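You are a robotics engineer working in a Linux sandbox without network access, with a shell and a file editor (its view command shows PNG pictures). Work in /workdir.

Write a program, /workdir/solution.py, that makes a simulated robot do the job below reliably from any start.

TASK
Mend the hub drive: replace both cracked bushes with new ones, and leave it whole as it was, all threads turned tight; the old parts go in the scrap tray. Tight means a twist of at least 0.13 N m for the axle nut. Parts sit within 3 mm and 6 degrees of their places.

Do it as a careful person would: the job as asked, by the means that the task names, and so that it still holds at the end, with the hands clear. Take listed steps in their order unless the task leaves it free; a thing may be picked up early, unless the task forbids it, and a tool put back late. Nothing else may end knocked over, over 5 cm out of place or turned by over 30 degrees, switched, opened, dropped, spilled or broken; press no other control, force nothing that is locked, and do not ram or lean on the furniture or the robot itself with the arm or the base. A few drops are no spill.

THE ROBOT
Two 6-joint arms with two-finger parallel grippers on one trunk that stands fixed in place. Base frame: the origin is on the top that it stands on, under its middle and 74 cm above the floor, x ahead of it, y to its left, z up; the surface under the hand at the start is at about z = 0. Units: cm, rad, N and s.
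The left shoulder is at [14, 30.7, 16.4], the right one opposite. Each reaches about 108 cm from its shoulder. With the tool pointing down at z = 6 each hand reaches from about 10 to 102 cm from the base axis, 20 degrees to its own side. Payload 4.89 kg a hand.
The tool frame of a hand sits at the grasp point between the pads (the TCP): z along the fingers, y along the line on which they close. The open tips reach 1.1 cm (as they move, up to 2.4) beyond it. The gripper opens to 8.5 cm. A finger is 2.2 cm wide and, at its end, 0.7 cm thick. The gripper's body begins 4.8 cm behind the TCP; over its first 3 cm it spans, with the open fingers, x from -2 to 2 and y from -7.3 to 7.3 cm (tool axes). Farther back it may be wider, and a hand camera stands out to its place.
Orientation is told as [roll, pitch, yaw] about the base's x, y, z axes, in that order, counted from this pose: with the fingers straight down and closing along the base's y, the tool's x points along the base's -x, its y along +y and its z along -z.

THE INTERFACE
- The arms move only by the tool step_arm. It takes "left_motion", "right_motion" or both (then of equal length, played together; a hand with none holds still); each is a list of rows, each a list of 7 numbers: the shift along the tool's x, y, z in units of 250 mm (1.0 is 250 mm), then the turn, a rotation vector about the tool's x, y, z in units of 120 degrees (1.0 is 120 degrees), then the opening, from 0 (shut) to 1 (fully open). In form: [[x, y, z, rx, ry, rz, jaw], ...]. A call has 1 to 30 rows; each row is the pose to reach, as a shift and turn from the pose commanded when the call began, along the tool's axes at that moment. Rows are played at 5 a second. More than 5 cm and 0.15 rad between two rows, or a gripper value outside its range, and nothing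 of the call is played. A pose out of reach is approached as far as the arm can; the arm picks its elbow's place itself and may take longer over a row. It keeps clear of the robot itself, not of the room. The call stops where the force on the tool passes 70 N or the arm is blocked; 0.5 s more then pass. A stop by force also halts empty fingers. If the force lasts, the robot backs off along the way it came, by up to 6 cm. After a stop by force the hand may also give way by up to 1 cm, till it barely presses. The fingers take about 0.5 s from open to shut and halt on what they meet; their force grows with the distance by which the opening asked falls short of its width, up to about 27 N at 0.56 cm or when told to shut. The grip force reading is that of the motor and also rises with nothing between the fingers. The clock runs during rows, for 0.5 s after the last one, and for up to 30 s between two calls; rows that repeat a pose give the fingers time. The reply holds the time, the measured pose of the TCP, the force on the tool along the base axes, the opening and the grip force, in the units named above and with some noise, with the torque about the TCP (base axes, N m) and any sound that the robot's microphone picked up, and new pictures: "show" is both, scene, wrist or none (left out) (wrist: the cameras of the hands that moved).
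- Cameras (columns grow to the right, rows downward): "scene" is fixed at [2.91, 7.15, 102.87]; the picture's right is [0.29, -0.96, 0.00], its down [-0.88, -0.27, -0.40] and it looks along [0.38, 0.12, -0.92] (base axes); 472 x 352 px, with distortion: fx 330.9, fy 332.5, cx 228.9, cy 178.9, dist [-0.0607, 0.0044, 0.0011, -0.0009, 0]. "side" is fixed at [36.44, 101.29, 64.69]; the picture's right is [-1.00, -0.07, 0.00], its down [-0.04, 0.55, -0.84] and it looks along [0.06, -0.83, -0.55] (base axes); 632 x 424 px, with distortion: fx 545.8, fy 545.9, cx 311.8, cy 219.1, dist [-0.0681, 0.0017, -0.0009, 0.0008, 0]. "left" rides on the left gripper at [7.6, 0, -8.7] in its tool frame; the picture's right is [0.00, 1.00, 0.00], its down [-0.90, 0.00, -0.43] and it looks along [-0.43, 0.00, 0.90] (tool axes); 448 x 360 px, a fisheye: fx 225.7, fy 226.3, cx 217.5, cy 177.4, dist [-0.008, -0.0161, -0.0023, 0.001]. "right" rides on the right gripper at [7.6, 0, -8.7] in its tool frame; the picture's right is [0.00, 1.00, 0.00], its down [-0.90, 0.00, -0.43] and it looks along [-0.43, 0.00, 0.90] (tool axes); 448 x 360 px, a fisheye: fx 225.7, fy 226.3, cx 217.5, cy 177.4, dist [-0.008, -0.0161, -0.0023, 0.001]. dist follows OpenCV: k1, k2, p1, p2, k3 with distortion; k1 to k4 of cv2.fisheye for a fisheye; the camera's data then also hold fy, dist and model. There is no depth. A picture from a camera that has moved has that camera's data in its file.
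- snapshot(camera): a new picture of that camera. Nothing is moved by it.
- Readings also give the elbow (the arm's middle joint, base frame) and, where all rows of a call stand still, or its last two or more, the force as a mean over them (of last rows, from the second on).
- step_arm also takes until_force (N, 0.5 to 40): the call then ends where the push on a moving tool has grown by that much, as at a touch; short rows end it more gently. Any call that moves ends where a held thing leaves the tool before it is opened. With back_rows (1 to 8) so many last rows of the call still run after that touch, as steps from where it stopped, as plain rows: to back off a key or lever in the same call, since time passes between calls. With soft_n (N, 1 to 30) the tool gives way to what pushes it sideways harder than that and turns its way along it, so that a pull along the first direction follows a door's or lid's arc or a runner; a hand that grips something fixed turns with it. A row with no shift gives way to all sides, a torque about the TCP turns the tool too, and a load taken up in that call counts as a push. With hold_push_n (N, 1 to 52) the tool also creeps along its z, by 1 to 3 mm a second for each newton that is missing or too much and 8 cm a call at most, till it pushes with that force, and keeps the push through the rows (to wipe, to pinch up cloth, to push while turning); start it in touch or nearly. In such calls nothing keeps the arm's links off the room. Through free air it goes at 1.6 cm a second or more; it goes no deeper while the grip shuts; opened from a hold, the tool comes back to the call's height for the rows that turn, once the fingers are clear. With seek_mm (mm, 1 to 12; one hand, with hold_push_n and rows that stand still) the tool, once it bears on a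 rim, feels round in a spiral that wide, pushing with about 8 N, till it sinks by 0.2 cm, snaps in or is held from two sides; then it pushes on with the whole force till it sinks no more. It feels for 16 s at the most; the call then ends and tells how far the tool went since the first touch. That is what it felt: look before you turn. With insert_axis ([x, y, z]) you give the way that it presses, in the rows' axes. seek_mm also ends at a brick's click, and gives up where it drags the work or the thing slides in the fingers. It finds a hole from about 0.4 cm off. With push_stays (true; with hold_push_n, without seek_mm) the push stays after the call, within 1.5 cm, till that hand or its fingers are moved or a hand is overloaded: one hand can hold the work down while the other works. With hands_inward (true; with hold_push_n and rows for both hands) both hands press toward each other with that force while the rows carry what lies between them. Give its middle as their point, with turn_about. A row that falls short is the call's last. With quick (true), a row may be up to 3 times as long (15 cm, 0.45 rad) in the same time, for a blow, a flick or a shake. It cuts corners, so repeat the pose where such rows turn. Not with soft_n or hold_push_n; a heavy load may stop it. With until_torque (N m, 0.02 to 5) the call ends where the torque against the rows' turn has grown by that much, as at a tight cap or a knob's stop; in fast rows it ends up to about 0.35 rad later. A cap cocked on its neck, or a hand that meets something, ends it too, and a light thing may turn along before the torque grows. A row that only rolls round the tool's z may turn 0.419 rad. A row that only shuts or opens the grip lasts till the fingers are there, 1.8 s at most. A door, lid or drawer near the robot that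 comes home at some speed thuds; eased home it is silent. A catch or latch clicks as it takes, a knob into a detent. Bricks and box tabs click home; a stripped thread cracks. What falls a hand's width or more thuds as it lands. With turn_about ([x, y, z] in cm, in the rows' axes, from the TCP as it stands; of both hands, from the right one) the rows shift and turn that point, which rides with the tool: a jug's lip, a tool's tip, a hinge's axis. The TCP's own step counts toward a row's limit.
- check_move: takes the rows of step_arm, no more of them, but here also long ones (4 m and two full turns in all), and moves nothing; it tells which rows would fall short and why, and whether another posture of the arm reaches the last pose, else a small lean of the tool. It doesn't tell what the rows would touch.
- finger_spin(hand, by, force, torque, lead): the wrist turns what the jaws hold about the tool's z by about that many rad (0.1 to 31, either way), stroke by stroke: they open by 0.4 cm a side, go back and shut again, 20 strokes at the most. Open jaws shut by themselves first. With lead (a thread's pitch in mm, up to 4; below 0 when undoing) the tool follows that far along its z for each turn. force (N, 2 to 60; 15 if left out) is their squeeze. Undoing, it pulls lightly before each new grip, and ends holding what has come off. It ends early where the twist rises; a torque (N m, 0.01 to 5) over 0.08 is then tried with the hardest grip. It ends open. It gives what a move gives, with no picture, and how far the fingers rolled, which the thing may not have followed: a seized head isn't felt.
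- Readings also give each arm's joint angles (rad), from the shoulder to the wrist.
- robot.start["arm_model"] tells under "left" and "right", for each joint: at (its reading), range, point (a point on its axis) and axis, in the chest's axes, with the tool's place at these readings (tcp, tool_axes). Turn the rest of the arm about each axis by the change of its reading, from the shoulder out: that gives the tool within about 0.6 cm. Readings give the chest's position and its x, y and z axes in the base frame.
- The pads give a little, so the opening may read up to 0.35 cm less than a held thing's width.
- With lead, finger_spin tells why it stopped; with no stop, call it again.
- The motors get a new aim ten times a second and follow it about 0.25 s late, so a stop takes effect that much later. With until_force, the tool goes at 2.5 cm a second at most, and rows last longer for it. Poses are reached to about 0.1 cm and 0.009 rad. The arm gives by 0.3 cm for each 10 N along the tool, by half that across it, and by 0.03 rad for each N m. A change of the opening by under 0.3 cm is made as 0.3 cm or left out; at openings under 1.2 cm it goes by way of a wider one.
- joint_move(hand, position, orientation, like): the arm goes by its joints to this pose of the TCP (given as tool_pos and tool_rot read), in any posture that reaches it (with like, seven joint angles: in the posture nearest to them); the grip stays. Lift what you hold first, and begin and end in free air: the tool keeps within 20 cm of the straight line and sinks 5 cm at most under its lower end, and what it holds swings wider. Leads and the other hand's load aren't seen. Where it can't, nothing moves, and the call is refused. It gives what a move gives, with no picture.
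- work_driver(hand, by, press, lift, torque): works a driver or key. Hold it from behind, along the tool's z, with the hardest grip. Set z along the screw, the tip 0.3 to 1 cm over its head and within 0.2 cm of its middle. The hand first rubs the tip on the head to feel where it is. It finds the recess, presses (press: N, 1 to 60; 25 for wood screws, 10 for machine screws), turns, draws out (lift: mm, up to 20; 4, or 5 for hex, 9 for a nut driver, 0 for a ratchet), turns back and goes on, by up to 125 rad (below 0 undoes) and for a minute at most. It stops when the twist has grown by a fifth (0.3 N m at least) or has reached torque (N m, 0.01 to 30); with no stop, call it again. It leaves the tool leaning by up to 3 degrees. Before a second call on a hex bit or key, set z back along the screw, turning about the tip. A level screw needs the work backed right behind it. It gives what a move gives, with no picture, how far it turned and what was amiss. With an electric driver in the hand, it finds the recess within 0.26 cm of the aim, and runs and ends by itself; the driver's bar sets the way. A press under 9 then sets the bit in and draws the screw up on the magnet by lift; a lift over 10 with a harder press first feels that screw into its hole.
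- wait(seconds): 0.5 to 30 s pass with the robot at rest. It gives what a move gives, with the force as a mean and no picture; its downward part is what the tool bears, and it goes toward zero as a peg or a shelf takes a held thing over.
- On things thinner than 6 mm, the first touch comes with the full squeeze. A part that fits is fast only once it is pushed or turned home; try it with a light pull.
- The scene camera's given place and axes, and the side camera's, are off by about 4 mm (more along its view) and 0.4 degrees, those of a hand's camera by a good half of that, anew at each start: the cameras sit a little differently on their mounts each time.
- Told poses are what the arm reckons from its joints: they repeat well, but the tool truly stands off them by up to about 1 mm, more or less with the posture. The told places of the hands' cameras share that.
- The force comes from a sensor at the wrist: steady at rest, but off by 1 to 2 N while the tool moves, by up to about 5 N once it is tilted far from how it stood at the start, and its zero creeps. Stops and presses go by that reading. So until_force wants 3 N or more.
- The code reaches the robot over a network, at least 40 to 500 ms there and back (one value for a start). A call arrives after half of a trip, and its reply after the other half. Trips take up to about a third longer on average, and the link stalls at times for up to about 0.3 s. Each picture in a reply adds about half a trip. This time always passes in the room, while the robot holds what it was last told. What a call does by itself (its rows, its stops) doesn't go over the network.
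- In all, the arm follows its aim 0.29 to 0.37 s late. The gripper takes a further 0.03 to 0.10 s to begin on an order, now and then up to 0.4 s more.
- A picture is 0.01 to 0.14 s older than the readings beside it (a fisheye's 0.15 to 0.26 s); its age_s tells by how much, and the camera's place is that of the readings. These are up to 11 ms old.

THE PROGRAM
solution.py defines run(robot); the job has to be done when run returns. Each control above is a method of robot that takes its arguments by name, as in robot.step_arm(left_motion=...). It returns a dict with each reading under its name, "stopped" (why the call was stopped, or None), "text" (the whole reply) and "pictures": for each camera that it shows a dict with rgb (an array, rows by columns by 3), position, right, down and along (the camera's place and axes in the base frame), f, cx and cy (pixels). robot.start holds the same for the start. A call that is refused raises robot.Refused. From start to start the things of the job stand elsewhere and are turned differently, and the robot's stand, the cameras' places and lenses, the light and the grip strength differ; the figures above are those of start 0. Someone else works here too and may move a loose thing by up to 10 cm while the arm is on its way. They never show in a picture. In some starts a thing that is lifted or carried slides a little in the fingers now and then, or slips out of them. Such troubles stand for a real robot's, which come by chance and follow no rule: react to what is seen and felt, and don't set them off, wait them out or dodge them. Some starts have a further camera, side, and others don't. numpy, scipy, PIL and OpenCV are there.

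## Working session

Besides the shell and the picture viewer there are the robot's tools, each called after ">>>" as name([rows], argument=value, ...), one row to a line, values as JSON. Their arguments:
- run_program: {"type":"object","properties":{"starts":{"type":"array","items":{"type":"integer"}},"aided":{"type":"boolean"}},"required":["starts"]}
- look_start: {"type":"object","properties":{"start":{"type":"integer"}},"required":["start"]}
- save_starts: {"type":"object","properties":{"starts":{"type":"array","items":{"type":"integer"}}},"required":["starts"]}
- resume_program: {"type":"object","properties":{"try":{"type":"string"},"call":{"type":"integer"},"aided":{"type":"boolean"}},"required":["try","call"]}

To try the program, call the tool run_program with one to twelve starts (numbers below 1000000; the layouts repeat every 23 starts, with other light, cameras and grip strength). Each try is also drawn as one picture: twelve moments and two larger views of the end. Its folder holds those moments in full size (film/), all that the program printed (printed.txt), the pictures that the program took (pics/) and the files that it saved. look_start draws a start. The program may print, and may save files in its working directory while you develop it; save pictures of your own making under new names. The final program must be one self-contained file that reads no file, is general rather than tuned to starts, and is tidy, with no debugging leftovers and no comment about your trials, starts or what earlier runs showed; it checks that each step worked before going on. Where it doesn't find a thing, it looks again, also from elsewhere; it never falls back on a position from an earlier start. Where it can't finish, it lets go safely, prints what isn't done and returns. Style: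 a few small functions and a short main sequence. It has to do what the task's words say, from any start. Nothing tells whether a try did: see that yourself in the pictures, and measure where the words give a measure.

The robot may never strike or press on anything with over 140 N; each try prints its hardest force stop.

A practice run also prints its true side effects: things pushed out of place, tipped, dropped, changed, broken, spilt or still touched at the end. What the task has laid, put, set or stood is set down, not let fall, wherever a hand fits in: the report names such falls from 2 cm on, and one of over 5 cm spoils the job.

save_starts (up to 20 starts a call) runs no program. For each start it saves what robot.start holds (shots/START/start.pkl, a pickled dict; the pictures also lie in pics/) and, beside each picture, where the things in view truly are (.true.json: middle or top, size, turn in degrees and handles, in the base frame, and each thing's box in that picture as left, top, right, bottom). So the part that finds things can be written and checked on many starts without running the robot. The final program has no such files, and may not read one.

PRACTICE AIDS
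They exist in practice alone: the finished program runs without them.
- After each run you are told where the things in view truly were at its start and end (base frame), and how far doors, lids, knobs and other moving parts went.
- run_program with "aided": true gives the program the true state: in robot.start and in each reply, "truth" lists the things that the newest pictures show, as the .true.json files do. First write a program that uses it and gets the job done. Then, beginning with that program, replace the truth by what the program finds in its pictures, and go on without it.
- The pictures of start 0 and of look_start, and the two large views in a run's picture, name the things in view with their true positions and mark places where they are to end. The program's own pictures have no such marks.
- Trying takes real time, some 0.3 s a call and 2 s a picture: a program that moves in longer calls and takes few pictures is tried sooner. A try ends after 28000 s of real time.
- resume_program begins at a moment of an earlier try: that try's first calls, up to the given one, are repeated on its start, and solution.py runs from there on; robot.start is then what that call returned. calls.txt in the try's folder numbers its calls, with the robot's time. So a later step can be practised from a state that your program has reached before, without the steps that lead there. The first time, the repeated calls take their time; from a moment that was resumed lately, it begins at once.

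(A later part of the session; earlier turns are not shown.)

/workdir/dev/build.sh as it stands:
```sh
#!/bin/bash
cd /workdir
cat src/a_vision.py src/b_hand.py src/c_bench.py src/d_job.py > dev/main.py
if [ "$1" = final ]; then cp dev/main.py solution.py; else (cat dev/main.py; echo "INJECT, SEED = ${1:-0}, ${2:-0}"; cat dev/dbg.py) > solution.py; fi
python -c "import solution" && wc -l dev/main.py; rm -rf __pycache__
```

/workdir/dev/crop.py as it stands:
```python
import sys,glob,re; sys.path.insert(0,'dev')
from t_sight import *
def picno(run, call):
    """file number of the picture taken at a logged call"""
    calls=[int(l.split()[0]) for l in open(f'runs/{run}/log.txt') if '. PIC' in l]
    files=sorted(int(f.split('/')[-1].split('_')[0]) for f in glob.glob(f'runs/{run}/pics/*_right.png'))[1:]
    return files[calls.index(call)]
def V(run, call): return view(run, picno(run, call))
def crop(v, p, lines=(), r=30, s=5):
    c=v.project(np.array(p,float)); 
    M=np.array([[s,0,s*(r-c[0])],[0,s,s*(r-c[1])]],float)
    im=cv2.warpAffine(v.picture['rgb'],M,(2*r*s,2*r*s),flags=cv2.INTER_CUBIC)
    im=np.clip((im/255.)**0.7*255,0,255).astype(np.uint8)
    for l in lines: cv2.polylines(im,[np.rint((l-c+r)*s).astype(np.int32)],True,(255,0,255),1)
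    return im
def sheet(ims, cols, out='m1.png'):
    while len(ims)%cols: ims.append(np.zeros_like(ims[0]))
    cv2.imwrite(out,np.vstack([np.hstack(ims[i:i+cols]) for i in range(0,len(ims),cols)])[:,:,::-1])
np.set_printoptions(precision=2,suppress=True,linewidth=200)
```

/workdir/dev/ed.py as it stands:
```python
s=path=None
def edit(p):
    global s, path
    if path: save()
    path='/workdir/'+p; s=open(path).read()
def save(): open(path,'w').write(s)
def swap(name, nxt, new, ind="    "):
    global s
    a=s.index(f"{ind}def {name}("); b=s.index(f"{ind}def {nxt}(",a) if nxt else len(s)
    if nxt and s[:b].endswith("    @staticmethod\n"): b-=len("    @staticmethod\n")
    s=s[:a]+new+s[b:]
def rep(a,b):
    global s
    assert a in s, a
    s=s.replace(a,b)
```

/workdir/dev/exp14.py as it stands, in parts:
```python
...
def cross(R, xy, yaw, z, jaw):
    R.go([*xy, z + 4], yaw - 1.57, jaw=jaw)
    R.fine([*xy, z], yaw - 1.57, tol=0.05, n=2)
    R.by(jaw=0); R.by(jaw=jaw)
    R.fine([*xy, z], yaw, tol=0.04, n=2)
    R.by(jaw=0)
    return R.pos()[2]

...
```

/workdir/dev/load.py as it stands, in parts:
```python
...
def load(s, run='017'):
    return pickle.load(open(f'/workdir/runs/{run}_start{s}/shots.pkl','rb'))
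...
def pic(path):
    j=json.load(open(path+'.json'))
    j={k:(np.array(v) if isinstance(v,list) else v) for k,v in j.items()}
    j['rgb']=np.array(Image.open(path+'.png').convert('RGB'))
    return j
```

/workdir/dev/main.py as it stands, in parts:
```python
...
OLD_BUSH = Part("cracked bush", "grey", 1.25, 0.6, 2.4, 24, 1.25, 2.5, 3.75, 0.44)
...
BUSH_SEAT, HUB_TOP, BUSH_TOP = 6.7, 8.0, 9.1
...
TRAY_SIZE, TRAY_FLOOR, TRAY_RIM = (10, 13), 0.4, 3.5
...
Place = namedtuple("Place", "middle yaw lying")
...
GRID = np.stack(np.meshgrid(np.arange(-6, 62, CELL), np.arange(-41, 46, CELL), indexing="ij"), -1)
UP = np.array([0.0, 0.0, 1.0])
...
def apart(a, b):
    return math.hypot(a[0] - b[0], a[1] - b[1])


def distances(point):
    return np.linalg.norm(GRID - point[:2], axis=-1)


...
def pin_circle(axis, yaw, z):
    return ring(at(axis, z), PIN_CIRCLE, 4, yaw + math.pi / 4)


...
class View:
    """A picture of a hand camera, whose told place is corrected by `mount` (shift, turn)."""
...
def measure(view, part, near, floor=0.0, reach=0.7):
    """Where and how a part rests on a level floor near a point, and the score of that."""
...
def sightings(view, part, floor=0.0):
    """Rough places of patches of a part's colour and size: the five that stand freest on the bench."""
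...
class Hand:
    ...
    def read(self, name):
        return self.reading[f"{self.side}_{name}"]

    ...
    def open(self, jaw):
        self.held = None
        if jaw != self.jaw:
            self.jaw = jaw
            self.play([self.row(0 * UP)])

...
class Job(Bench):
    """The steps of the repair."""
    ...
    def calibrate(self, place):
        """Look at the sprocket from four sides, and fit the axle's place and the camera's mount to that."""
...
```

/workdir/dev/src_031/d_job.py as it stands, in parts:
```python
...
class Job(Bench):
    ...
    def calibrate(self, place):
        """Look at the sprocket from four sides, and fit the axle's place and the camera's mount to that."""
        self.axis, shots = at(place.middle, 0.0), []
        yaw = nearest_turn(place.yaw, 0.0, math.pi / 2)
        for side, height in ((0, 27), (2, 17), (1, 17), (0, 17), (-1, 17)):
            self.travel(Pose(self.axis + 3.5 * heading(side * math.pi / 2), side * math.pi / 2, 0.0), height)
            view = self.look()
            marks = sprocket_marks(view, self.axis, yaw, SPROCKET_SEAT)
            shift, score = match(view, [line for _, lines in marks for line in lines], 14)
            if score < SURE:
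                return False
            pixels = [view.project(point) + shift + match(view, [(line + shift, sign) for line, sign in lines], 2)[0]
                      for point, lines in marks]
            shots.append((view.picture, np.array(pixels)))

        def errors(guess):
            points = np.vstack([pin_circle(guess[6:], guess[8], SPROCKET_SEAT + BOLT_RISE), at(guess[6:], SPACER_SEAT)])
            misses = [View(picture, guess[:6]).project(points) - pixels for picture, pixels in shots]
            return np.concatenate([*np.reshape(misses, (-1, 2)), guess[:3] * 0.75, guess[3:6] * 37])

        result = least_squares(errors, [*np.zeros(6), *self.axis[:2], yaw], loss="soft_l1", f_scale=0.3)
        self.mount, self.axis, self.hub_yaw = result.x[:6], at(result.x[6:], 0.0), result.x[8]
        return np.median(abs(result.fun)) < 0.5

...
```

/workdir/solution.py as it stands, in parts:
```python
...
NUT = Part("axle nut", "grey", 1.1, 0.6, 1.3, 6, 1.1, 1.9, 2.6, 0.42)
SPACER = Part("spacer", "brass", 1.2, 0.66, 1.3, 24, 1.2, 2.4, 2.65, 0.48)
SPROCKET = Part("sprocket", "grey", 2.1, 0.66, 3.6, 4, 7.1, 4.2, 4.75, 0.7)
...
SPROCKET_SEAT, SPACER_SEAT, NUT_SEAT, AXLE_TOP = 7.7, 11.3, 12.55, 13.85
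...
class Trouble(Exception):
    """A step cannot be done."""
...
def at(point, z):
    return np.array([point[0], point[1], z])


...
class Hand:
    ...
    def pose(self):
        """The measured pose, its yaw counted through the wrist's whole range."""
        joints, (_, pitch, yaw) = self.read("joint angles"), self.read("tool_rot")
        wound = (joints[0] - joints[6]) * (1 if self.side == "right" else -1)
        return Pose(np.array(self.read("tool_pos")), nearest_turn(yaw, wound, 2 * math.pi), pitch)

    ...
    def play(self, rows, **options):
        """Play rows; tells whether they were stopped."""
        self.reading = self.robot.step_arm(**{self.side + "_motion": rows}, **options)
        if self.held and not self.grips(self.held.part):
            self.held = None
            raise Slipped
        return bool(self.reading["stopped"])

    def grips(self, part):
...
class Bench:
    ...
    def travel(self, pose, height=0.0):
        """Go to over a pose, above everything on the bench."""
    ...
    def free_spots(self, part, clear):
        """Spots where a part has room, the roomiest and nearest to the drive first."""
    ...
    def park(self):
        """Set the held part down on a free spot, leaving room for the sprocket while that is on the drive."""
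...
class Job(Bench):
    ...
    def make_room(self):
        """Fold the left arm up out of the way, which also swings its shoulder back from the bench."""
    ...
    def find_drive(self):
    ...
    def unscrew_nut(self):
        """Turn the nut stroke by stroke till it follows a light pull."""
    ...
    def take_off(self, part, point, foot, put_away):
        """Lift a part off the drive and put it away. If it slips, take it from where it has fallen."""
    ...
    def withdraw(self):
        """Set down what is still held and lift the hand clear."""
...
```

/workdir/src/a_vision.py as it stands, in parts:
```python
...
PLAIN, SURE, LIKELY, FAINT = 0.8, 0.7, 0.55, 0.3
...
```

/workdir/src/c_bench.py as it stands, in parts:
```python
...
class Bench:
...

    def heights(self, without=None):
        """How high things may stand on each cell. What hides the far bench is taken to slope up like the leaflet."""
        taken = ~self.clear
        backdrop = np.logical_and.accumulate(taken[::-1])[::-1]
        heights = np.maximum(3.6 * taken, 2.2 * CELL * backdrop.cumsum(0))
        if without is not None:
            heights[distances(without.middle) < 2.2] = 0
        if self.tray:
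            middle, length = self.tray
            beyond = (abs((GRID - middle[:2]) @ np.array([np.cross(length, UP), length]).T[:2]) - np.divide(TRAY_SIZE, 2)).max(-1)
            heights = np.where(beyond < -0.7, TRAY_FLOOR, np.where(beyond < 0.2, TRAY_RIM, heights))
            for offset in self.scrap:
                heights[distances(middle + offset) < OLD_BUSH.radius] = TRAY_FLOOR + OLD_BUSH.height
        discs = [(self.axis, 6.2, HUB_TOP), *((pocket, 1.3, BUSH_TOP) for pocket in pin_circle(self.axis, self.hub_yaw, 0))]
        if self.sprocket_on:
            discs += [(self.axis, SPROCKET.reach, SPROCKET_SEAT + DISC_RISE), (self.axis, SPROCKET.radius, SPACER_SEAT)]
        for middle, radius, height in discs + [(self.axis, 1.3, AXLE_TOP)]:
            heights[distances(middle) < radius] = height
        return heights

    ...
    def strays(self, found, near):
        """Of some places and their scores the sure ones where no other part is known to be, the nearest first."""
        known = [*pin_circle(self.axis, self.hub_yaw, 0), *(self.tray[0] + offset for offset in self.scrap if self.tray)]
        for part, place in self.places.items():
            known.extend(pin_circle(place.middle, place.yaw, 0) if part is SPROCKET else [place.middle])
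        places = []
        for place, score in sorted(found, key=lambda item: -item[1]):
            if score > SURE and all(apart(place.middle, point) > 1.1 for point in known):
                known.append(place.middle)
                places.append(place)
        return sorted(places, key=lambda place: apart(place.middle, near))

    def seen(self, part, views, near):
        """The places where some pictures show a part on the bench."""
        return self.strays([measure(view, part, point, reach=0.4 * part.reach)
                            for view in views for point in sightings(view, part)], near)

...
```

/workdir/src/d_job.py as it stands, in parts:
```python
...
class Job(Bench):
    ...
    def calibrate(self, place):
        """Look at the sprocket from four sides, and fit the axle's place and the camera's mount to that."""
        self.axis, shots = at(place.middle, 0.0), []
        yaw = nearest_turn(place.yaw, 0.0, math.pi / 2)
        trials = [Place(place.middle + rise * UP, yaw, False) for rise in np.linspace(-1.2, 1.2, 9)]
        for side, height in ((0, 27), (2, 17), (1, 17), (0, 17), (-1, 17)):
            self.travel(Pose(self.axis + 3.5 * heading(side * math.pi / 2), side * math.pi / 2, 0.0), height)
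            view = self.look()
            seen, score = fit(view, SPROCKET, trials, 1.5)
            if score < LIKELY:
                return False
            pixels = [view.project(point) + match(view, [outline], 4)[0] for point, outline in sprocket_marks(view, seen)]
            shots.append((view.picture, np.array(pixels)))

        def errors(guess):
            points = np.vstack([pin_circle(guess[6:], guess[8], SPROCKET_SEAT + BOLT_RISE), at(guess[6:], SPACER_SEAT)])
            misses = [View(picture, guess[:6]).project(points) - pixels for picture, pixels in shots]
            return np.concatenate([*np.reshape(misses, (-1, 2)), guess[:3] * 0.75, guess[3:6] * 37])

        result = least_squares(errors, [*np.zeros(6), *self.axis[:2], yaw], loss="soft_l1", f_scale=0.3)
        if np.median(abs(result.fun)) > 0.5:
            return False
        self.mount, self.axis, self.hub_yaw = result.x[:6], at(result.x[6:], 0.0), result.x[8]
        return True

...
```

```bash
cd /workdir; PYTHONPATH=dev:$PYTHONPATH python - <<'EOF'
from ed import *
edit('src/c_bench.py')
rep('''        if self.tray:
            middle, length = self.tray
            beyond = (abs((GRID - middle[:2]) @ np.array([np.cross(length, UP), length]).T[:2]) - np.divide(TRAY_SIZE, 2)).max(-1)
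            heights = np.where(beyond < -0.7, TRAY_FLOOR, np.where(beyond < 0.2, TRAY_RIM, heights))
            for offset in self.scrap:
                heights[distances(middle + offset) < OLD_BUSH.radius] = TRAY_FLOOR + OLD_BUSH.height
        discs = [(self.axis, 6.2, HUB_TOP), *((pocket, 1.3, BUSH_TOP) for pocket in pin_circle(self.axis, self.hub_yaw, 0))]
''','''        beyond = self.beyond_tray(GRID)
        heights = np.where(beyond < -0.7, TRAY_FLOOR, np.where(beyond < 0.2, TRAY_RIM, heights))
        discs = [(point, OLD_BUSH.radius, TRAY_FLOOR + OLD_BUSH.height) for point in self.scrapped()]
        discs += [(self.axis, 6.2, HUB_TOP), *((pocket, 1.3, BUSH_TOP) for pocket in pin_circle(self.axis, self.hub_yaw, 0))]
''')
rep('''    def heights(self, without=None):''','''    def beyond_tray(self, points):
        """How far points are outside the tray's rim."""
        if not self.tray:
            return np.inf
        middle, length = self.tray
        local = (points[..., :2] - middle[:2]) @ np.array([np.cross(length, UP), length]).T[:2]
        return (abs(local) - np.divide(TRAY_SIZE, 2)).max(-1)

    def scrapped(self):
        return [self.tray[0] + offset for offset in self.scrap if self.tray]

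    def heights(self, without=None):''')
rep('''*(self.tray[0] + offset for offset in self.scrap if self.tray)]''','''*self.scrapped()]''')
rep('''        return self.strays([measure(view, part, point, reach=0.4 * part.reach)
                            for view in views for point in sightings(view, part)], near)''',
'''        return self.strays([measure(view, part, point, reach=0.4 * part.reach) for view in views
                            for point in sightings(view, part) if self.beyond_tray(point) > 0], near)''')
save()
EOF
dev/build.sh
cat > dev/t_cal.py <<'EOF'
from crop import *
import main
from load import pic
seen={}
for d in sorted(glob.glob('runs/0[2-9]*_start*')):
    if glob.glob(d+'/log.txt') and '< calibrate True' in open(d+'/log.txt').read(): seen[int(d.split('start')[1])]=d[5:]
E=[]
for s,run in sorted(seen.items()):
    L=open(f'runs/{run}/log.txt').read().split('\n')
    j=[i for i,l in enumerate(L) if '< calibrate True' in l][0]; i=max(k for k in range(j) if '> calibrate' in L[k])
    m=re.search(r'Pl\(\[(.*?)\],([-\d.]+)',L[i]); pics=[picno(run,int(l.split()[0])) for l in L[i:j] if '. PIC' in l]
    if len(pics)!=5 or not m: continue
    job=Job.__new__(Job); job.mount=np.zeros(6); job.travel=lambda *a:None; it=iter(pics)
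    job.look=lambda: View(pic(f'runs/{run}/pics/{next(it):03d}_right'),job.mount)
    sc=[]; f0=main.fit
    def f(*a): r=f0(*a); sc.append(r[1]); return r
    main.fit=f; ok=job.calibrate(Place(np.array(m[1].split(),float),float(m[2]),False)); main.fit=f0
    st=pickle.load(open(f'runs/{run}/state.pkl','rb')); T=np.array([31.5,round((job.axis[1]-3)/5)*5+3,0])
    E.append((apart(job.axis,T),apart(st['axis'],T)))
    print(s,ok,'min score %.2f'%min(sc),'axis err',(job.axis-T)[:2],'old',(st['axis']-T)[:2],'dmount',(job.mount-st['mount'])[:3],np.degrees(job.mount-st['mount'])[3:],'yaw %.3f %.3f'%(job.hub_yaw,st['yaw']))
print(np.mean(E,0)*10,np.max(E,0)*10)
EOF
python dev/t_cal.py
```

```text
1017 dev/main.py
0 True min score 0.95 axis err [-0.04 -0.01] old [-0.04 -0.02] dmount [ 0.01  0.01 -0.01] [ 0.02 -0.03  0.01] yaw -0.003 -0.002
1 True min score 0.96 axis err [-0.12  0.02] old [-0.13  0.02] dmount [-0. -0.  0.] [-0.02  0.02 -0.  ] yaw -0.000 -0.001
2 True min score 0.97 axis err [0.04 0.02] old [0.05 0.02] dmount [ 0.01 -0.    0.  ] [-0.01 -0.02  0.  ] yaw -0.002 -0.002
3 True min score 0.96 axis err [0.02 0.01] old [0.01 0.01] dmount [-0.01  0.    0.  ] [ 0.01  0.02 -0.  ] yaw 0.002 0.002
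4 True min score 0.94 axis err [-0.03 -0.03] old [-0.04 -0.03] dmount [-0.01  0.01 -0.01] [0.01 0.04 0.04] yaw -0.007 -0.006
5 True min score 0.97 axis err [-0.01 -0.02] old [-0.01 -0.02] dmount [ 0.01  0.   -0.01] [-0.   -0.02 -0.  ] yaw -0.001 -0.000
6 True min score 0.94 axis err [-0.07 -0.  ] old [-0.08 -0.  ] dmount [-0.01  0.01 -0.  ] [0.01 0.02 0.  ] yaw -0.001 -0.000
7 True min score 0.93 axis err [0.01 0.  ] old [0.01 0.  ] dmount [-0.01 -0.    0.02] [-0.    0.03  0.02] yaw -0.003 -0.003
8 True min score 0.94 axis err [-0.01 -0.03] old [-0.01 -0.03] dmount [-0.   -0.    0.01] [-0.01  0.01  0.  ] yaw 0.001 0.001
9 True min score 0.97 axis err [ 0.05 -0.02] old [ 0.05 -0.02] dmount [0.   0.01 0.  ] [ 0.01  0.   -0.01] yaw 0.002 0.001
10 True min score 0.96 axis err [-0.01  0.  ] old [-0.01  0.  ] dmount [-0.   -0.01 -0.  ] [-0.03  0.    0.01] yaw 0.001 0.001
11 True min score 0.96 axis err [-0.01  0.03] old [-0.01  0.03] dmount [-0.01 -0.01  0.  ] [-0.02  0.03  0.  ] yaw 0.002 0.002
12 True min score 0.94 axis err [ 0.01 -0.03] old [ 0.01 -0.03] dmount [-0.01  0.    0.01] [ 0.01  0.03 -0.  ] yaw 0.001 0.001
13 True min score 0.97 axis err [-0.02  0.01] old [-0.02  0.01] dmount [-0.    0.    0.01] [0.   0.01 0.01] yaw -0.000 -0.000
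14 True min score 0.94 axis err [-0.01 -0.02] old [-0.01 -0.02] dmount [0. 0. 0.] [-0.   -0.    0.01] yaw 0.000 0.000
15 True min score 0.96 axis err [0.01 0.01] old [0.01 0.01] dmount [ 0.01 -0.    0.01] [ 0.01 -0.02  0.  ] yaw 0.004 0.004
16 True min score 0.98 axis err [-0.02  0.02] old [-0.02  0.02] dmount [-0.  0.  0.] [ 0.01  0.01 -0.  ] yaw -0.002 -0.002
17 True min score 0.98 axis err [ 0.01 -0.01] old [ 0.01 -0.01] dmount [0.01 0.   0.  ] [-0.   -0.03 -0.02] yaw 0.001 0.000
18 True min score 0.97 axis err [-0.03  0.01] old [-0.03  0.01] dmount [-0.01 -0.02 -0.  ] [-0.06  0.03  0.01] yaw 0.003 0.003
19 True min score 0.94 axis err [-0.01 -0.02] old [-0.01 -0.01] dmount [ 0.01  0.01 -0.  ] [ 0.03 -0.04 -0.01] yaw 0.004 0.004
20 True min score 0.94 axis err [-0.02 -0.02] old [-0.02 -0.02] dmount [-0.01 -0.01 -0.01] [-0.04  0.01  0.02] yaw -0.004 -0.004
21 True min score 0.95 axis err [ 0.   -0.03] old [ 0.   -0.03] dmount [0.01 0.01 0.02] [ 0.04 -0.02 -0.02] yaw 0.009 0.009
22 True min score 0.95 axis err [0.01 0.  ] old [ 0.01 -0.  ] dmount [-0.01 -0.01  0.  ] [-0.03  0.02  0.01] yaw -0.001 -0.000
23 True min score 0.95 axis err [-0.03 -0.02] old [-0.03 -0.02] dmount [-0.  0. -0.] [ 0.01  0.   -0.02] yaw -0.001 -0.001
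29 True min score 0.96 axis err [-0.02  0.01] old [-0.02  0.01] dmount [-0.01 -0.01 -0.01] [-0.03  0.03  0.01] yaw 0.002 0.002
34 True min score 0.96 axis err [0.01 0.01] old [0.01 0.  ] dmount [-0.01 -0.01  0.  ] [-0.04  0.02  0.  ] yaw 0.001 0.001
40 True min score 0.92 axis err [-0.01 -0.02] old [-0.01 -0.02] dmount [-0.   -0.02  0.01] [-0.05  0.01  0.  ] yaw 0.005 0.005
43 True min score 0.94 axis err [0.02 0.01] old [0.02 0.01] dmount [0.   0.   0.01] [ 0.02 -0.01 -0.02] yaw -0.003 -0.003
44 True min score 0.94 axis err [-0.01 -0.05] old [-0.01 -0.06] dmount [-0.    0.01 -0.  ] [0.02 0.01 0.  ] yaw 0.000 0.000
45 True min score 0.92 axis err [-0.02  0.  ] old [-0.02  0.  ] dmount [-0. -0.  0.] [-0.  0. -0.] yaw 0.001 0.001
47 True min score 0.96 axis err [-0.02  0.02] old [-0.02  0.02] dmount [-0.01 -0.    0.01] [ 0.01  0.02 -0.  ] yaw 0.002 0.002
55 True min score 0.97 axis err [-0.01 -0.  ] old [-0.02 -0.  ] dmount [-0.  0. -0.] [ 0.01 -0.01  0.01] yaw -0.001 -0.001
60 True min score 0.93 axis err [0.01 0.01] old [0.01 0.01] dmount [ 0.01  0.01 -0.01] [ 0.01 -0.04 -0.03] yaw 0.003 0.003
63 True min score 0.95 axis err [ 0.04 -0.09] old [ 0.04 -0.09] dmount [-0.01  0.01 -0.  ] [0.02 0.02 0.01] yaw -0.003 -0.003
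[0.32 0.33] [1.21 1.27]
```

```bash
cd /workdir; PYTHONPATH=dev:$PYTHONPATH python - <<'EOF'
from ed import *
edit('src/d_job.py')
rep('''            if score < LIKELY:
                return False
            pixels''','''            if score < SURE:
                return False
            pixels''')
save()
EOF
dev/build.sh
```

```text
1017 dev/main.py
```

>>> run_program(starts=[36,45,40,100,101,102,103,104,106,107,108,110])

```text
start 36: the program ran to its end; ended at 704 s after 331 calls; force stops 0; side effects: none; picture: runs/032_start36/film.png
truly, at the start (base frame, cm): new bush middle [38.4, -11.0, 1.2], turned -103.0 degrees; new bush middle [40.7, 6.0, 1.2], turned -102.0 degrees; chain sprocket middle [31.5, 3.0, 9.5], turned -90.0 degrees; axle spacer middle [31.5, 3.0, 11.9], turned -90.0 degrees; axle nut middle [31.5, 3.0, 13.2], turned -90.0 degrees; scrap top [26.2, 21.4, 0.4], turned -121.0 degrees; leaflet middle [55.0, -7.3, 13.3], turned -95.0 degrees
truly, at the end (base frame, cm): new bush middle [34.1, 5.5, 7.9], turned -59.0 degrees; new bush middle [34.0, 0.5, 7.9], turned -167.0 degrees; chain sprocket middle [31.5, 3.0, 9.5], turned -90.0 degrees; axle spacer middle [31.4, 2.9, 11.9], turned -90.0 degrees; axle nut middle [31.5, 3.0, 13.2], turned -131.0 degrees; cracked bush middle [27.4, 23.6, 1.6], turned -4.0 degrees; cracked bush middle [24.8, 19.3, 1.6], turned -94.0 degrees; scrap top [26.2, 21.4, 0.4], turned -121.0 degrees; leaflet middle [55.0, -7.3, 13.3], turned -95.0 degrees; scrap tray middle [26.2, 21.4, 1.8], turned -121.0 degrees
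injected 0 slips 0

start 45: the program ran to its end; ended at 617 s after 316 calls; force stops 0; side effects: none; picture: runs/032_start45/film.png
truly, at the start (base frame, cm): new bush middle [35.7, -19.6, 1.2], turned 116.0 degrees; new bush middle [42.6, 11.6, 1.2], turned -155.0 degrees; chain sprocket middle [31.5, 8.0, 9.5], turned -90.0 degrees; axle spacer middle [31.5, 8.0, 11.9], turned -90.0 degrees; axle nut middle [31.5, 8.0, 13.2], turned -90.0 degrees; scrap top [28.0, 23.1, 0.4], turned -98.0 degrees; leaflet middle [64.0, 20.6, 13.3], turned -90.0 degrees; blue plug middle [39.4, -36.6, 0.7], turned -90.0 degrees
truly, at the end (base frame, cm): new bush middle [34.0, 10.5, 7.9], turned 161.0 degrees; new bush middle [34.1, 5.4, 7.9], turned 160.0 degrees; chain sprocket middle [31.5, 8.0, 9.5], turned -90.0 degrees; axle spacer middle [31.5, 7.9, 11.9], turned -120.0 degrees; axle nut middle [31.5, 8.0, 13.2], turned 50.0 degrees; cracked bush middle [28.2, 25.7, 1.6], turned -139.0 degrees; cracked bush middle [27.7, 20.6, 1.6], turned -64.0 degrees; scrap top [28.0, 23.1, 0.4], turned -98.0 degrees; scrap tray middle [28.0, 23.1, 1.8], turned -98.0 degrees; leaflet middle [64.0, 20.6, 13.3], turned -90.0 degrees
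injected 0 slips 0

start 40: the program ran to its end; ended at 707 s after 399 calls; force stops 0; side effects: none; picture: runs/032_start40/film.png
truly, at the start (base frame, cm): new bush middle [20.3, -26.7, 1.2], turned -86.0 degrees; new bush middle [23.2, -15.3, 1.2], turned -29.0 degrees; chain sprocket middle [31.5, 3.0, 9.5], turned -90.0 degrees; axle spacer middle [31.5, 3.0, 11.9], turned -90.0 degrees; axle nut middle [31.5, 3.0, 13.2], turned -90.0 degrees; scrap top [16.1, -4.1, 0.4], turned 101.0 degrees; leaflet middle [58.6, 16.7, 13.3], turned -94.0 degrees
truly, at the end (base frame, cm): new bush middle [34.1, 5.6, 7.9], turned -152.0 degrees; new bush middle [34.1, 0.5, 7.9], turned 30.0 degrees; chain sprocket middle [31.5, 3.1, 9.5], turned -90.0 degrees; axle spacer middle [31.4, 3.0, 11.9], turned -92.0 degrees; axle nut middle [31.5, 3.0, 13.2], turned -133.0 degrees; cracked bush middle [15.5, -2.2, 1.6], turned -109.0 degrees; cracked bush middle [16.6, -6.4, 1.6], turned -64.0 degrees; scrap top [16.1, -4.1, 0.4], turned 101.0 degrees; scrap tray middle [16.1, -4.1, 1.8], turned 101.0 degrees; leaflet middle [58.6, 16.7, 13.3], turned -94.0 degrees
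injected 0 slips 0

start 100: the program ran to its end; ended at 696 s after 379 calls; force stops 0; side effects: none; picture: runs/032_start100/film.png
truly, at the start (base frame, cm): new bush middle [22.4, -13.1, 1.2], turned -93.0 degrees; new bush middle [18.4, -21.3, 1.2], turned -115.0 degrees; chain sprocket middle [31.5, 3.0, 9.5], turned -90.0 degrees; axle spacer middle [31.5, 3.0, 11.9], turned -90.0 degrees; axle nut middle [31.5, 3.0, 13.2], turned -90.0 degrees; scrap top [28.5, 23.5, 0.4], turned -71.0 degrees; leaflet middle [53.9, 15.4, 13.3], turned -90.0 degrees
truly, at the end (base frame, cm): new bush middle [34.0, 0.5, 7.9], turned -48.0 degrees; new bush middle [34.0, 5.5, 7.9], turned -70.0 degrees; chain sprocket middle [31.5, 3.1, 9.5], turned -90.0 degrees; axle spacer middle [31.5, 3.0, 11.9], turned -29.0 degrees; axle nut middle [31.5, 3.0, 13.2], turned -132.0 degrees; cracked bush middle [27.6, 25.9, 1.6], turned -139.0 degrees; cracked bush middle [29.3, 21.4, 1.6], turned -49.0 degrees; scrap top [28.5, 23.5, 0.4], turned -71.0 degrees; leaflet middle [53.9, 15.4, 13.3], turned -90.0 degrees; scrap tray middle [28.5, 23.5, 1.8], turned -71.0 degrees
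injected 0 slips 0

start 101: the program ran to its end; ended at 651 s after 304 calls; force stops 0; side effects: none; picture: runs/032_start101/film.png
truly, at the start (base frame, cm): new bush middle [20.2, -14.3, 1.2], turned 7.0 degrees; new bush middle [17.4, 4.9, 1.2], turned 108.0 degrees; chain sprocket middle [31.5, 8.0, 9.5], turned -90.0 degrees; axle spacer middle [31.5, 8.0, 11.9], turned -90.0 degrees; axle nut middle [31.5, 8.0, 13.2], turned -90.0 degrees; scrap top [17.3, 16.6, 0.4], turned 148.0 degrees; leaflet middle [55.9, 17.6, 13.3], turned -89.0 degrees
truly, at the end (base frame, cm): new bush middle [34.1, 10.5, 7.9], turned 52.0 degrees; new bush middle [34.1, 5.5, 7.9], turned -28.0 degrees; chain sprocket middle [31.5, 8.0, 9.5], turned -90.0 degrees; axle spacer middle [31.6, 8.0, 11.9], turned -121.0 degrees; axle nut middle [31.5, 8.0, 13.2], turned 172.0 degrees; cracked bush middle [15.1, 17.6, 1.6], turned -95.0 degrees; cracked bush middle [19.5, 15.4, 1.6], turned -154.0 degrees; scrap top [17.3, 16.6, 0.4], turned 148.0 degrees; scrap tray middle [17.3, 16.6, 1.8], turned 148.0 degrees; leaflet middle [55.9, 17.6, 13.3], turned -89.0 degrees
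injected 0 slips 0

start 102: the program ran to its end; ended at 668 s after 316 calls; force stops 0; side effects: none; picture: runs/032_start102/film.png
truly, at the start (base frame, cm): new bush middle [31.6, -4.4, 1.2], turned 86.0 degrees; new bush middle [15.1, 12.9, 1.2], turned 42.0 degrees; chain sprocket middle [31.5, 8.0, 9.5], turned -90.0 degrees; axle spacer middle [31.5, 8.0, 11.9], turned -90.0 degrees; axle nut middle [31.5, 8.0, 13.2], turned -90.0 degrees; scrap top [28.0, 27.2, 0.4], turned -109.0 degrees; leaflet middle [54.8, -2.3, 13.3], turned -88.0 degrees
truly, at the end (base frame, cm): new bush middle [34.0, 5.4, 7.9], turned 161.0 degrees; new bush middle [34.0, 10.5, 7.9], turned 88.0 degrees; chain sprocket middle [31.4, 8.0, 9.5], turned -90.0 degrees; axle spacer middle [31.5, 8.0, 11.9], turned -135.0 degrees; axle nut middle [31.5, 8.0, 13.2], turned -129.0 degrees; cracked bush middle [28.9, 29.6, 1.6], turned -139.0 degrees; cracked bush middle [27.2, 25.0, 1.6], turned -80.0 degrees; scrap top [28.0, 27.2, 0.4], turned -109.0 degrees; leaflet middle [54.8, -2.3, 13.3], turned -88.0 degrees; scrap tray middle [28.0, 27.2, 1.8], turned -109.0 degrees
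injected 0 slips 0

start 103: the program ran to its end; ended at 663 s after 316 calls; force stops 0; side effects: none; picture: runs/032_start103/film.png
truly, at the start (base frame, cm): new bush middle [35.7, -10.2, 1.2], turned -137.0 degrees; new bush middle [37.6, 17.5, 1.2], turned 135.0 degrees; chain sprocket middle [31.5, 3.0, 9.5], turned -90.0 degrees; axle spacer middle [31.5, 3.0, 11.9], turned -90.0 degrees; axle nut middle [31.5, 3.0, 13.2], turned -90.0 degrees; scrap top [21.5, 21.3, 0.4], turned -120.0 degrees; leaflet middle [62.4, -4.4, 13.3], turned -87.0 degrees
truly, at the end (base frame, cm): new bush middle [34.1, 0.5, 7.9], turned -120.0 degrees; new bush middle [34.1, 5.6, 7.9], turned -180.0 degrees; chain sprocket middle [31.5, 3.0, 9.5], turned -90.0 degrees; axle spacer middle [31.4, 3.0, 11.9], turned -106.0 degrees; axle nut middle [31.5, 3.0, 13.2], turned -10.0 degrees; cracked bush middle [22.6, 23.5, 1.6], turned -4.0 degrees; cracked bush middle [20.3, 19.2, 1.6], turned -94.0 degrees; scrap top [21.5, 21.3, 0.4], turned -120.0 degrees; scrap tray middle [21.5, 21.3, 1.8], turned -120.0 degrees; leaflet middle [62.4, -4.4, 13.3], turned -87.0 degrees
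injected 0 slips 1

start 104: the program ran to its end; ended at 631 s after 301 calls; force stops 0; side effects: none; picture: runs/032_start104/film.png
truly, at the start (base frame, cm): new bush middle [22.3, -15.4, 1.2], turned -11.0 degrees; new bush middle [23.0, -4.2, 1.2], turned 49.0 degrees; chain sprocket middle [31.5, 8.0, 9.5], turned -90.0 degrees; axle spacer middle [31.5, 8.0, 11.9], turned -90.0 degrees; axle nut middle [31.5, 8.0, 13.2], turned -90.0 degrees; scrap top [14.2, 16.3, 0.4], turned -118.0 degrees; leaflet middle [53.4, 7.0, 13.3], turned -100.0 degrees; blue plug middle [39.4, -36.6, 0.7], turned -90.0 degrees
truly, at the end (base frame, cm): new bush middle [34.0, 10.6, 7.9], turned 31.0 degrees; new bush middle [34.1, 5.4, 7.9], turned 91.0 degrees; chain sprocket middle [31.5, 8.0, 9.5], turned -90.0 degrees; axle spacer middle [31.5, 8.0, 11.9], turned -46.0 degrees; axle nut middle [31.5, 8.0, 13.2], turned 112.0 degrees; cracked bush middle [15.0, 18.4, 1.6], turned -4.0 degrees; cracked bush middle [13.1, 14.1, 1.6], turned -49.0 degrees; scrap top [14.2, 16.3, 0.4], turned -118.0 degrees; leaflet middle [53.4, 7.0, 13.3], turned -100.0 degrees; scrap tray middle [14.2, 16.3, 1.8], turned -118.0 degrees
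injected 0 slips 0

start 106: the program ran to its end; ended at 604 s after 303 calls; force stops 0; side effects: none; picture: runs/032_start106/film.png
truly, at the start (base frame, cm): new bush middle [2.4, -7.7, 1.2], turned 20.0 degrees; new bush middle [30.9, -17.3, 1.2], turned 154.0 degrees; chain sprocket middle [31.5, 8.0, 9.5], turned -90.0 degrees; axle spacer middle [31.5, 8.0, 11.9], turned -90.0 degrees; axle nut middle [31.5, 8.0, 13.2], turned -90.0 degrees; scrap top [27.8, 29.8, 0.4], turned -60.0 degrees; leaflet middle [58.1, 21.6, 13.3], turned -82.0 degrees; scrap tray middle [27.8, 29.8, 1.8], turned -60.0 degrees
truly, at the end (base frame, cm): new bush middle [34.0, 10.5, 7.9], turned -39.0 degrees; new bush middle [34.0, 5.5, 7.9], turned -177.0 degrees; chain sprocket middle [31.5, 8.0, 9.5], turned -90.0 degrees; axle spacer middle [31.5, 7.9, 11.9], turned -121.0 degrees; axle nut middle [31.5, 8.0, 13.2], turned 53.0 degrees; cracked bush middle [26.5, 31.5, 1.6], turned -94.0 degrees; cracked bush middle [29.0, 27.6, 1.6], turned -34.0 degrees; scrap top [27.8, 29.8, 0.4], turned -60.0 degrees; leaflet middle [58.1, 21.6, 13.3], turned -82.0 degrees; scrap tray middle [27.8, 29.8, 1.8], turned -60.0 degrees
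injected 0 slips 0

start 107: the program ran to its end; ended at 604 s after 311 calls; force stops 0; side effects: none; picture: runs/032_start107/film.png
truly, at the start (base frame, cm): new bush middle [33.2, 14.6, 1.2], turned -160.0 degrees; new bush middle [19.8, 0.4, 1.2], turned 127.0 degrees; chain sprocket middle [31.5, 3.0, 9.5], turned -90.0 degrees; axle spacer middle [31.5, 3.0, 11.9], turned -90.0 degrees; axle nut middle [31.5, 3.0, 13.2], turned -90.0 degrees; scrap top [16.4, 20.3, 0.4], turned -110.0 degrees; leaflet middle [58.7, 3.4, 13.3], turned -96.0 degrees
truly, at the end (base frame, cm): new bush middle [34.1, 0.5, 7.9], turned 64.0 degrees; new bush middle [34.0, 5.6, 7.9], turned 173.0 degrees; chain sprocket middle [31.5, 3.0, 9.5], turned -90.0 degrees; axle spacer middle [31.4, 3.0, 11.9], turned -151.0 degrees; axle nut middle [31.5, 3.0, 13.2], turned -132.0 degrees; cracked bush middle [16.9, 22.7, 1.6], turned -139.0 degrees; cracked bush middle [15.5, 18.1, 1.6], turned -49.0 degrees; scrap top [16.4, 20.3, 0.4], turned -110.0 degrees; leaflet middle [58.7, 3.4, 13.3], turned -96.0 degrees; scrap tray middle [16.4, 20.3, 1.8], turned -110.0 degrees
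injected 0 slips 1

start 108: the program ran to its end; ended at 664 s after 306 calls; force stops 0; side effects: none; picture: runs/032_start108/film.png
truly, at the start (base frame, cm): new bush middle [20.9, -14.7, 1.2], turned 68.0 degrees; new bush middle [20.6, -6.9, 1.2], turned -125.0 degrees; chain sprocket middle [31.5, 8.0, 9.5], turned -90.0 degrees; axle spacer middle [31.5, 8.0, 11.9], turned -90.0 degrees; axle nut middle [31.5, 8.0, 13.2], turned -90.0 degrees; scrap top [23.0, 22.1, 0.4], turned -85.0 degrees; leaflet middle [56.8, 6.5, 13.3], turned -92.0 degrees
truly, at the end (base frame, cm): new bush middle [34.1, 10.6, 7.9], turned 114.0 degrees; new bush middle [34.1, 5.5, 7.9], turned -80.0 degrees; chain sprocket middle [31.5, 8.0, 9.5], turned -90.0 degrees; axle spacer middle [31.5, 8.0, 11.9], turned -106.0 degrees; axle nut middle [31.5, 8.0, 13.2], turned -128.0 degrees; cracked bush middle [22.5, 24.2, 1.6], turned -124.0 degrees; cracked bush middle [23.4, 19.6, 1.6], turned -50.0 degrees; scrap top [23.0, 22.1, 0.4], turned -85.0 degrees; leaflet middle [56.8, 6.5, 13.3], turned -92.0 degrees; scrap tray middle [23.0, 22.1, 1.8], turned -85.0 degrees
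injected 0 slips 0

start 110: the program ran to its end; ended at 603 s after 293 calls; force stops 0; side effects: none; picture: runs/032_start110/film.png
truly, at the start (base frame, cm): new bush middle [20.9, -11.7, 1.2], turned 105.0 degrees; new bush middle [39.2, -16.3, 1.2], turned 161.0 degrees; chain sprocket middle [31.5, 13.0, 9.5], turned -90.0 degrees; axle spacer middle [31.5, 13.0, 11.9], turned -90.0 degrees; axle nut middle [31.5, 13.0, 13.2], turned -90.0 degrees; scrap top [18.6, 15.8, 0.4], turned -77.0 degrees; leaflet middle [60.1, 6.7, 13.3], turned -101.0 degrees
truly, at the end (base frame, cm): new bush middle [34.1, 10.5, 7.9], turned 120.0 degrees; new bush middle [34.1, 15.6, 7.9], turned -154.0 degrees; chain sprocket middle [31.5, 13.1, 9.5], turned -90.0 degrees; axle spacer middle [31.5, 13.0, 11.9], turned -120.0 degrees; axle nut middle [31.5, 13.0, 13.2], turned 55.0 degrees; cracked bush middle [18.1, 18.2, 1.6], turned -94.0 degrees; cracked bush middle [19.3, 13.5, 1.6], turned -19.0 degrees; scrap top [18.6, 15.8, 0.4], turned -77.0 degrees; scrap tray middle [18.6, 15.8, 1.8], turned -77.0 degrees; leaflet middle [60.1, 6.7, 13.3], turned -101.0 degrees
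injected 0 slips 0
```

```bash
cd /workdir; python - <<'EOF'
import glob,re,collections
for f in sorted(glob.glob('runs/0*_start*/log.txt')):
    L=open(f).read().split('\n'); part=None
    for i,l in enumerate(L):
        m=re.search(r'> take_hold ([a-z ]+) Pl',l)
        if m: part=m[1]; t0=int(l.split()[1])
        if 'left the tool' in l and not any('INJECT' in x for x in L[max(0,i-3):i]):
            print(f[5:-8],part,'held for',int(l.split()[1])-t0,'s',re.search(r'\[.*?\]',l)[0],re.search(r'row \d+',l)[0], 'thud' in l)
EOF
ls runs/*/log.txt | wc -l
```

```text
020_start7 new bush held for 3 s [46.12, 12.4, 10.43] row 5 False
023_start1 sprocket held for 6 s [31.4, 18.1, 19.57] row 19 False
023_start11 axle nut held for 3 s [42.65, 12.95, 14.52] row 7 False
023_start15 sprocket held for 12 s [19.35, -14.49, 13.9] row 3 True
027_start12 new bush held for 11 s [33.42, -5.38, 16.65] row 1 True
027_start12 axle nut held for 4 s [28.06, -8.24, 15.5] row 8 False
028_start12 axle nut held for 10 s [34.55, -4.67, 14.31] row 2 True
028_start9 new bush held for 4 s [19.72, 3.23, 17.96] row 9 True
028_start9 spacer held for 5 s [40.92, -5.08, 12.72] row 6 False
028_start9 axle nut held for 10 s [25.05, -3.48, 12.22] row 3 True
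029_start11 axle nut held for 9 s [43.46, 6.78, 11.9] row 3 True
029_start11 spacer held for 3 s [14.9, -5.98, 12.77] row 6 False
029_start11 spacer held for 6 s [17.87, -0.71, 17.53] row 4 True
029_start11 spacer held for 3 s [15.07, -7.98, 10.44] row 5 False
029_start15 axle nut held for 4 s [40.47, 14.48, 17.47] row 6 True
029_start19 spacer held for 7 s [31.36, 20.98, 17.51] row 6 True
030_start19 spacer held for 11 s [24.33, -0.01, 9.68] row 5 False
030_start19 spacer held for 11 s [43.09, 19.54, 17.6] row 15 True
030_start19 new bush held for 4 s [31.4, -3.67, 18.06] row 9 True
031_start40 new bush held for 3 s [31.41, -8.81, 17.85] row 9 True
031_start40 axle nut held for 6 s [25.19, 12.53, 17.46] row 8 True
031_start40 axle nut held for 3 s [26.33, 15.74, 15.9] row 8 True
031_start45 spacer held for 6 s [42.46, -2.93, 17.5] row 6 True
032_start103 axle nut held for 3 s [42.8, 13.17, 13.15] row 6 False
032_start107 sprocket held for 10 s [17.0, -13.28, 15.85] row 2 True
90
```

```bash
cd /workdir; cat > dev/h_spr.py <<'EOF'

# ---- harness: let the sprocket fall half over the drive
def _run(robot):
    job = Job(robot); hand = job.hand; rng = robot.rng
    job.make_room(); job.find_drive(); job.unscrew_nut()
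    for part, foot in ((NUT, NUT_SEAT + 0.75), (SPACER, SPACER_SEAT)):
        job.take_off(part, job.axis, foot, job.park)
    left = [DROPS]
    def fall():
        if not left[0]:
            return job.park()
        left[0] -= 1
        spot = at(next(job.free_spots(SPROCKET, job.clear)), 0.0)
        way = (spot - job.axis) / np.linalg.norm(spot - job.axis)
        d = rng.uniform(0.7, 12.5)
        job.travel(hand.pose._replace(pos=job.axis + d * way))
        hand.open(0.62); hand.open(0.0)
        robot.wait(seconds=2)
        r = robot.snapshot(camera="right")
        for t in r["truth"]:
            if t["name"] == "chain sprocket":
                print("drop %.1f" % d, "off", np.round(np.array(t["centre"]) - job.axis, 1), "tilt", t["tilt"])
        raise Slipped
    try:
        job.take_off(SPROCKET, job.axis, SPROCKET_SEAT, fall)
        print("recovered")
    except Trouble as e:
        print("FAILED", e)
    job.withdraw()
EOF
dev/build.sh; (echo "DROPS = 1"; cat dev/h_spr.py) >> solution.py; python - <<'EOF'
s=open('/workdir/solution.py').read()
# first look only at how it lands
s=s.replace("        raise Slipped\n    try:\n        job.take_off(SPROCKET","        raise Trouble('end')\n    try:\n        job.take_off(SPROCKET")
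open('/workdir/solution.py','w').write(s)
EOF
tail -12 solution.py
```

```text
1017 dev/main.py
        robot.wait(seconds=2)
        r = robot.snapshot(camera="right")
        for t in r["truth"]:
            if t["name"] == "chain sprocket":
                print("drop %.1f" % d, "off", np.round(np.array(t["centre"]) - job.axis, 1), "tilt", t["tilt"])
        raise Trouble('end')
    try:
        job.take_off(SPROCKET, job.axis, SPROCKET_SEAT, fall)
        print("recovered")
    except Trouble as e:
        print("FAILED", e)
    job.withdraw()
```

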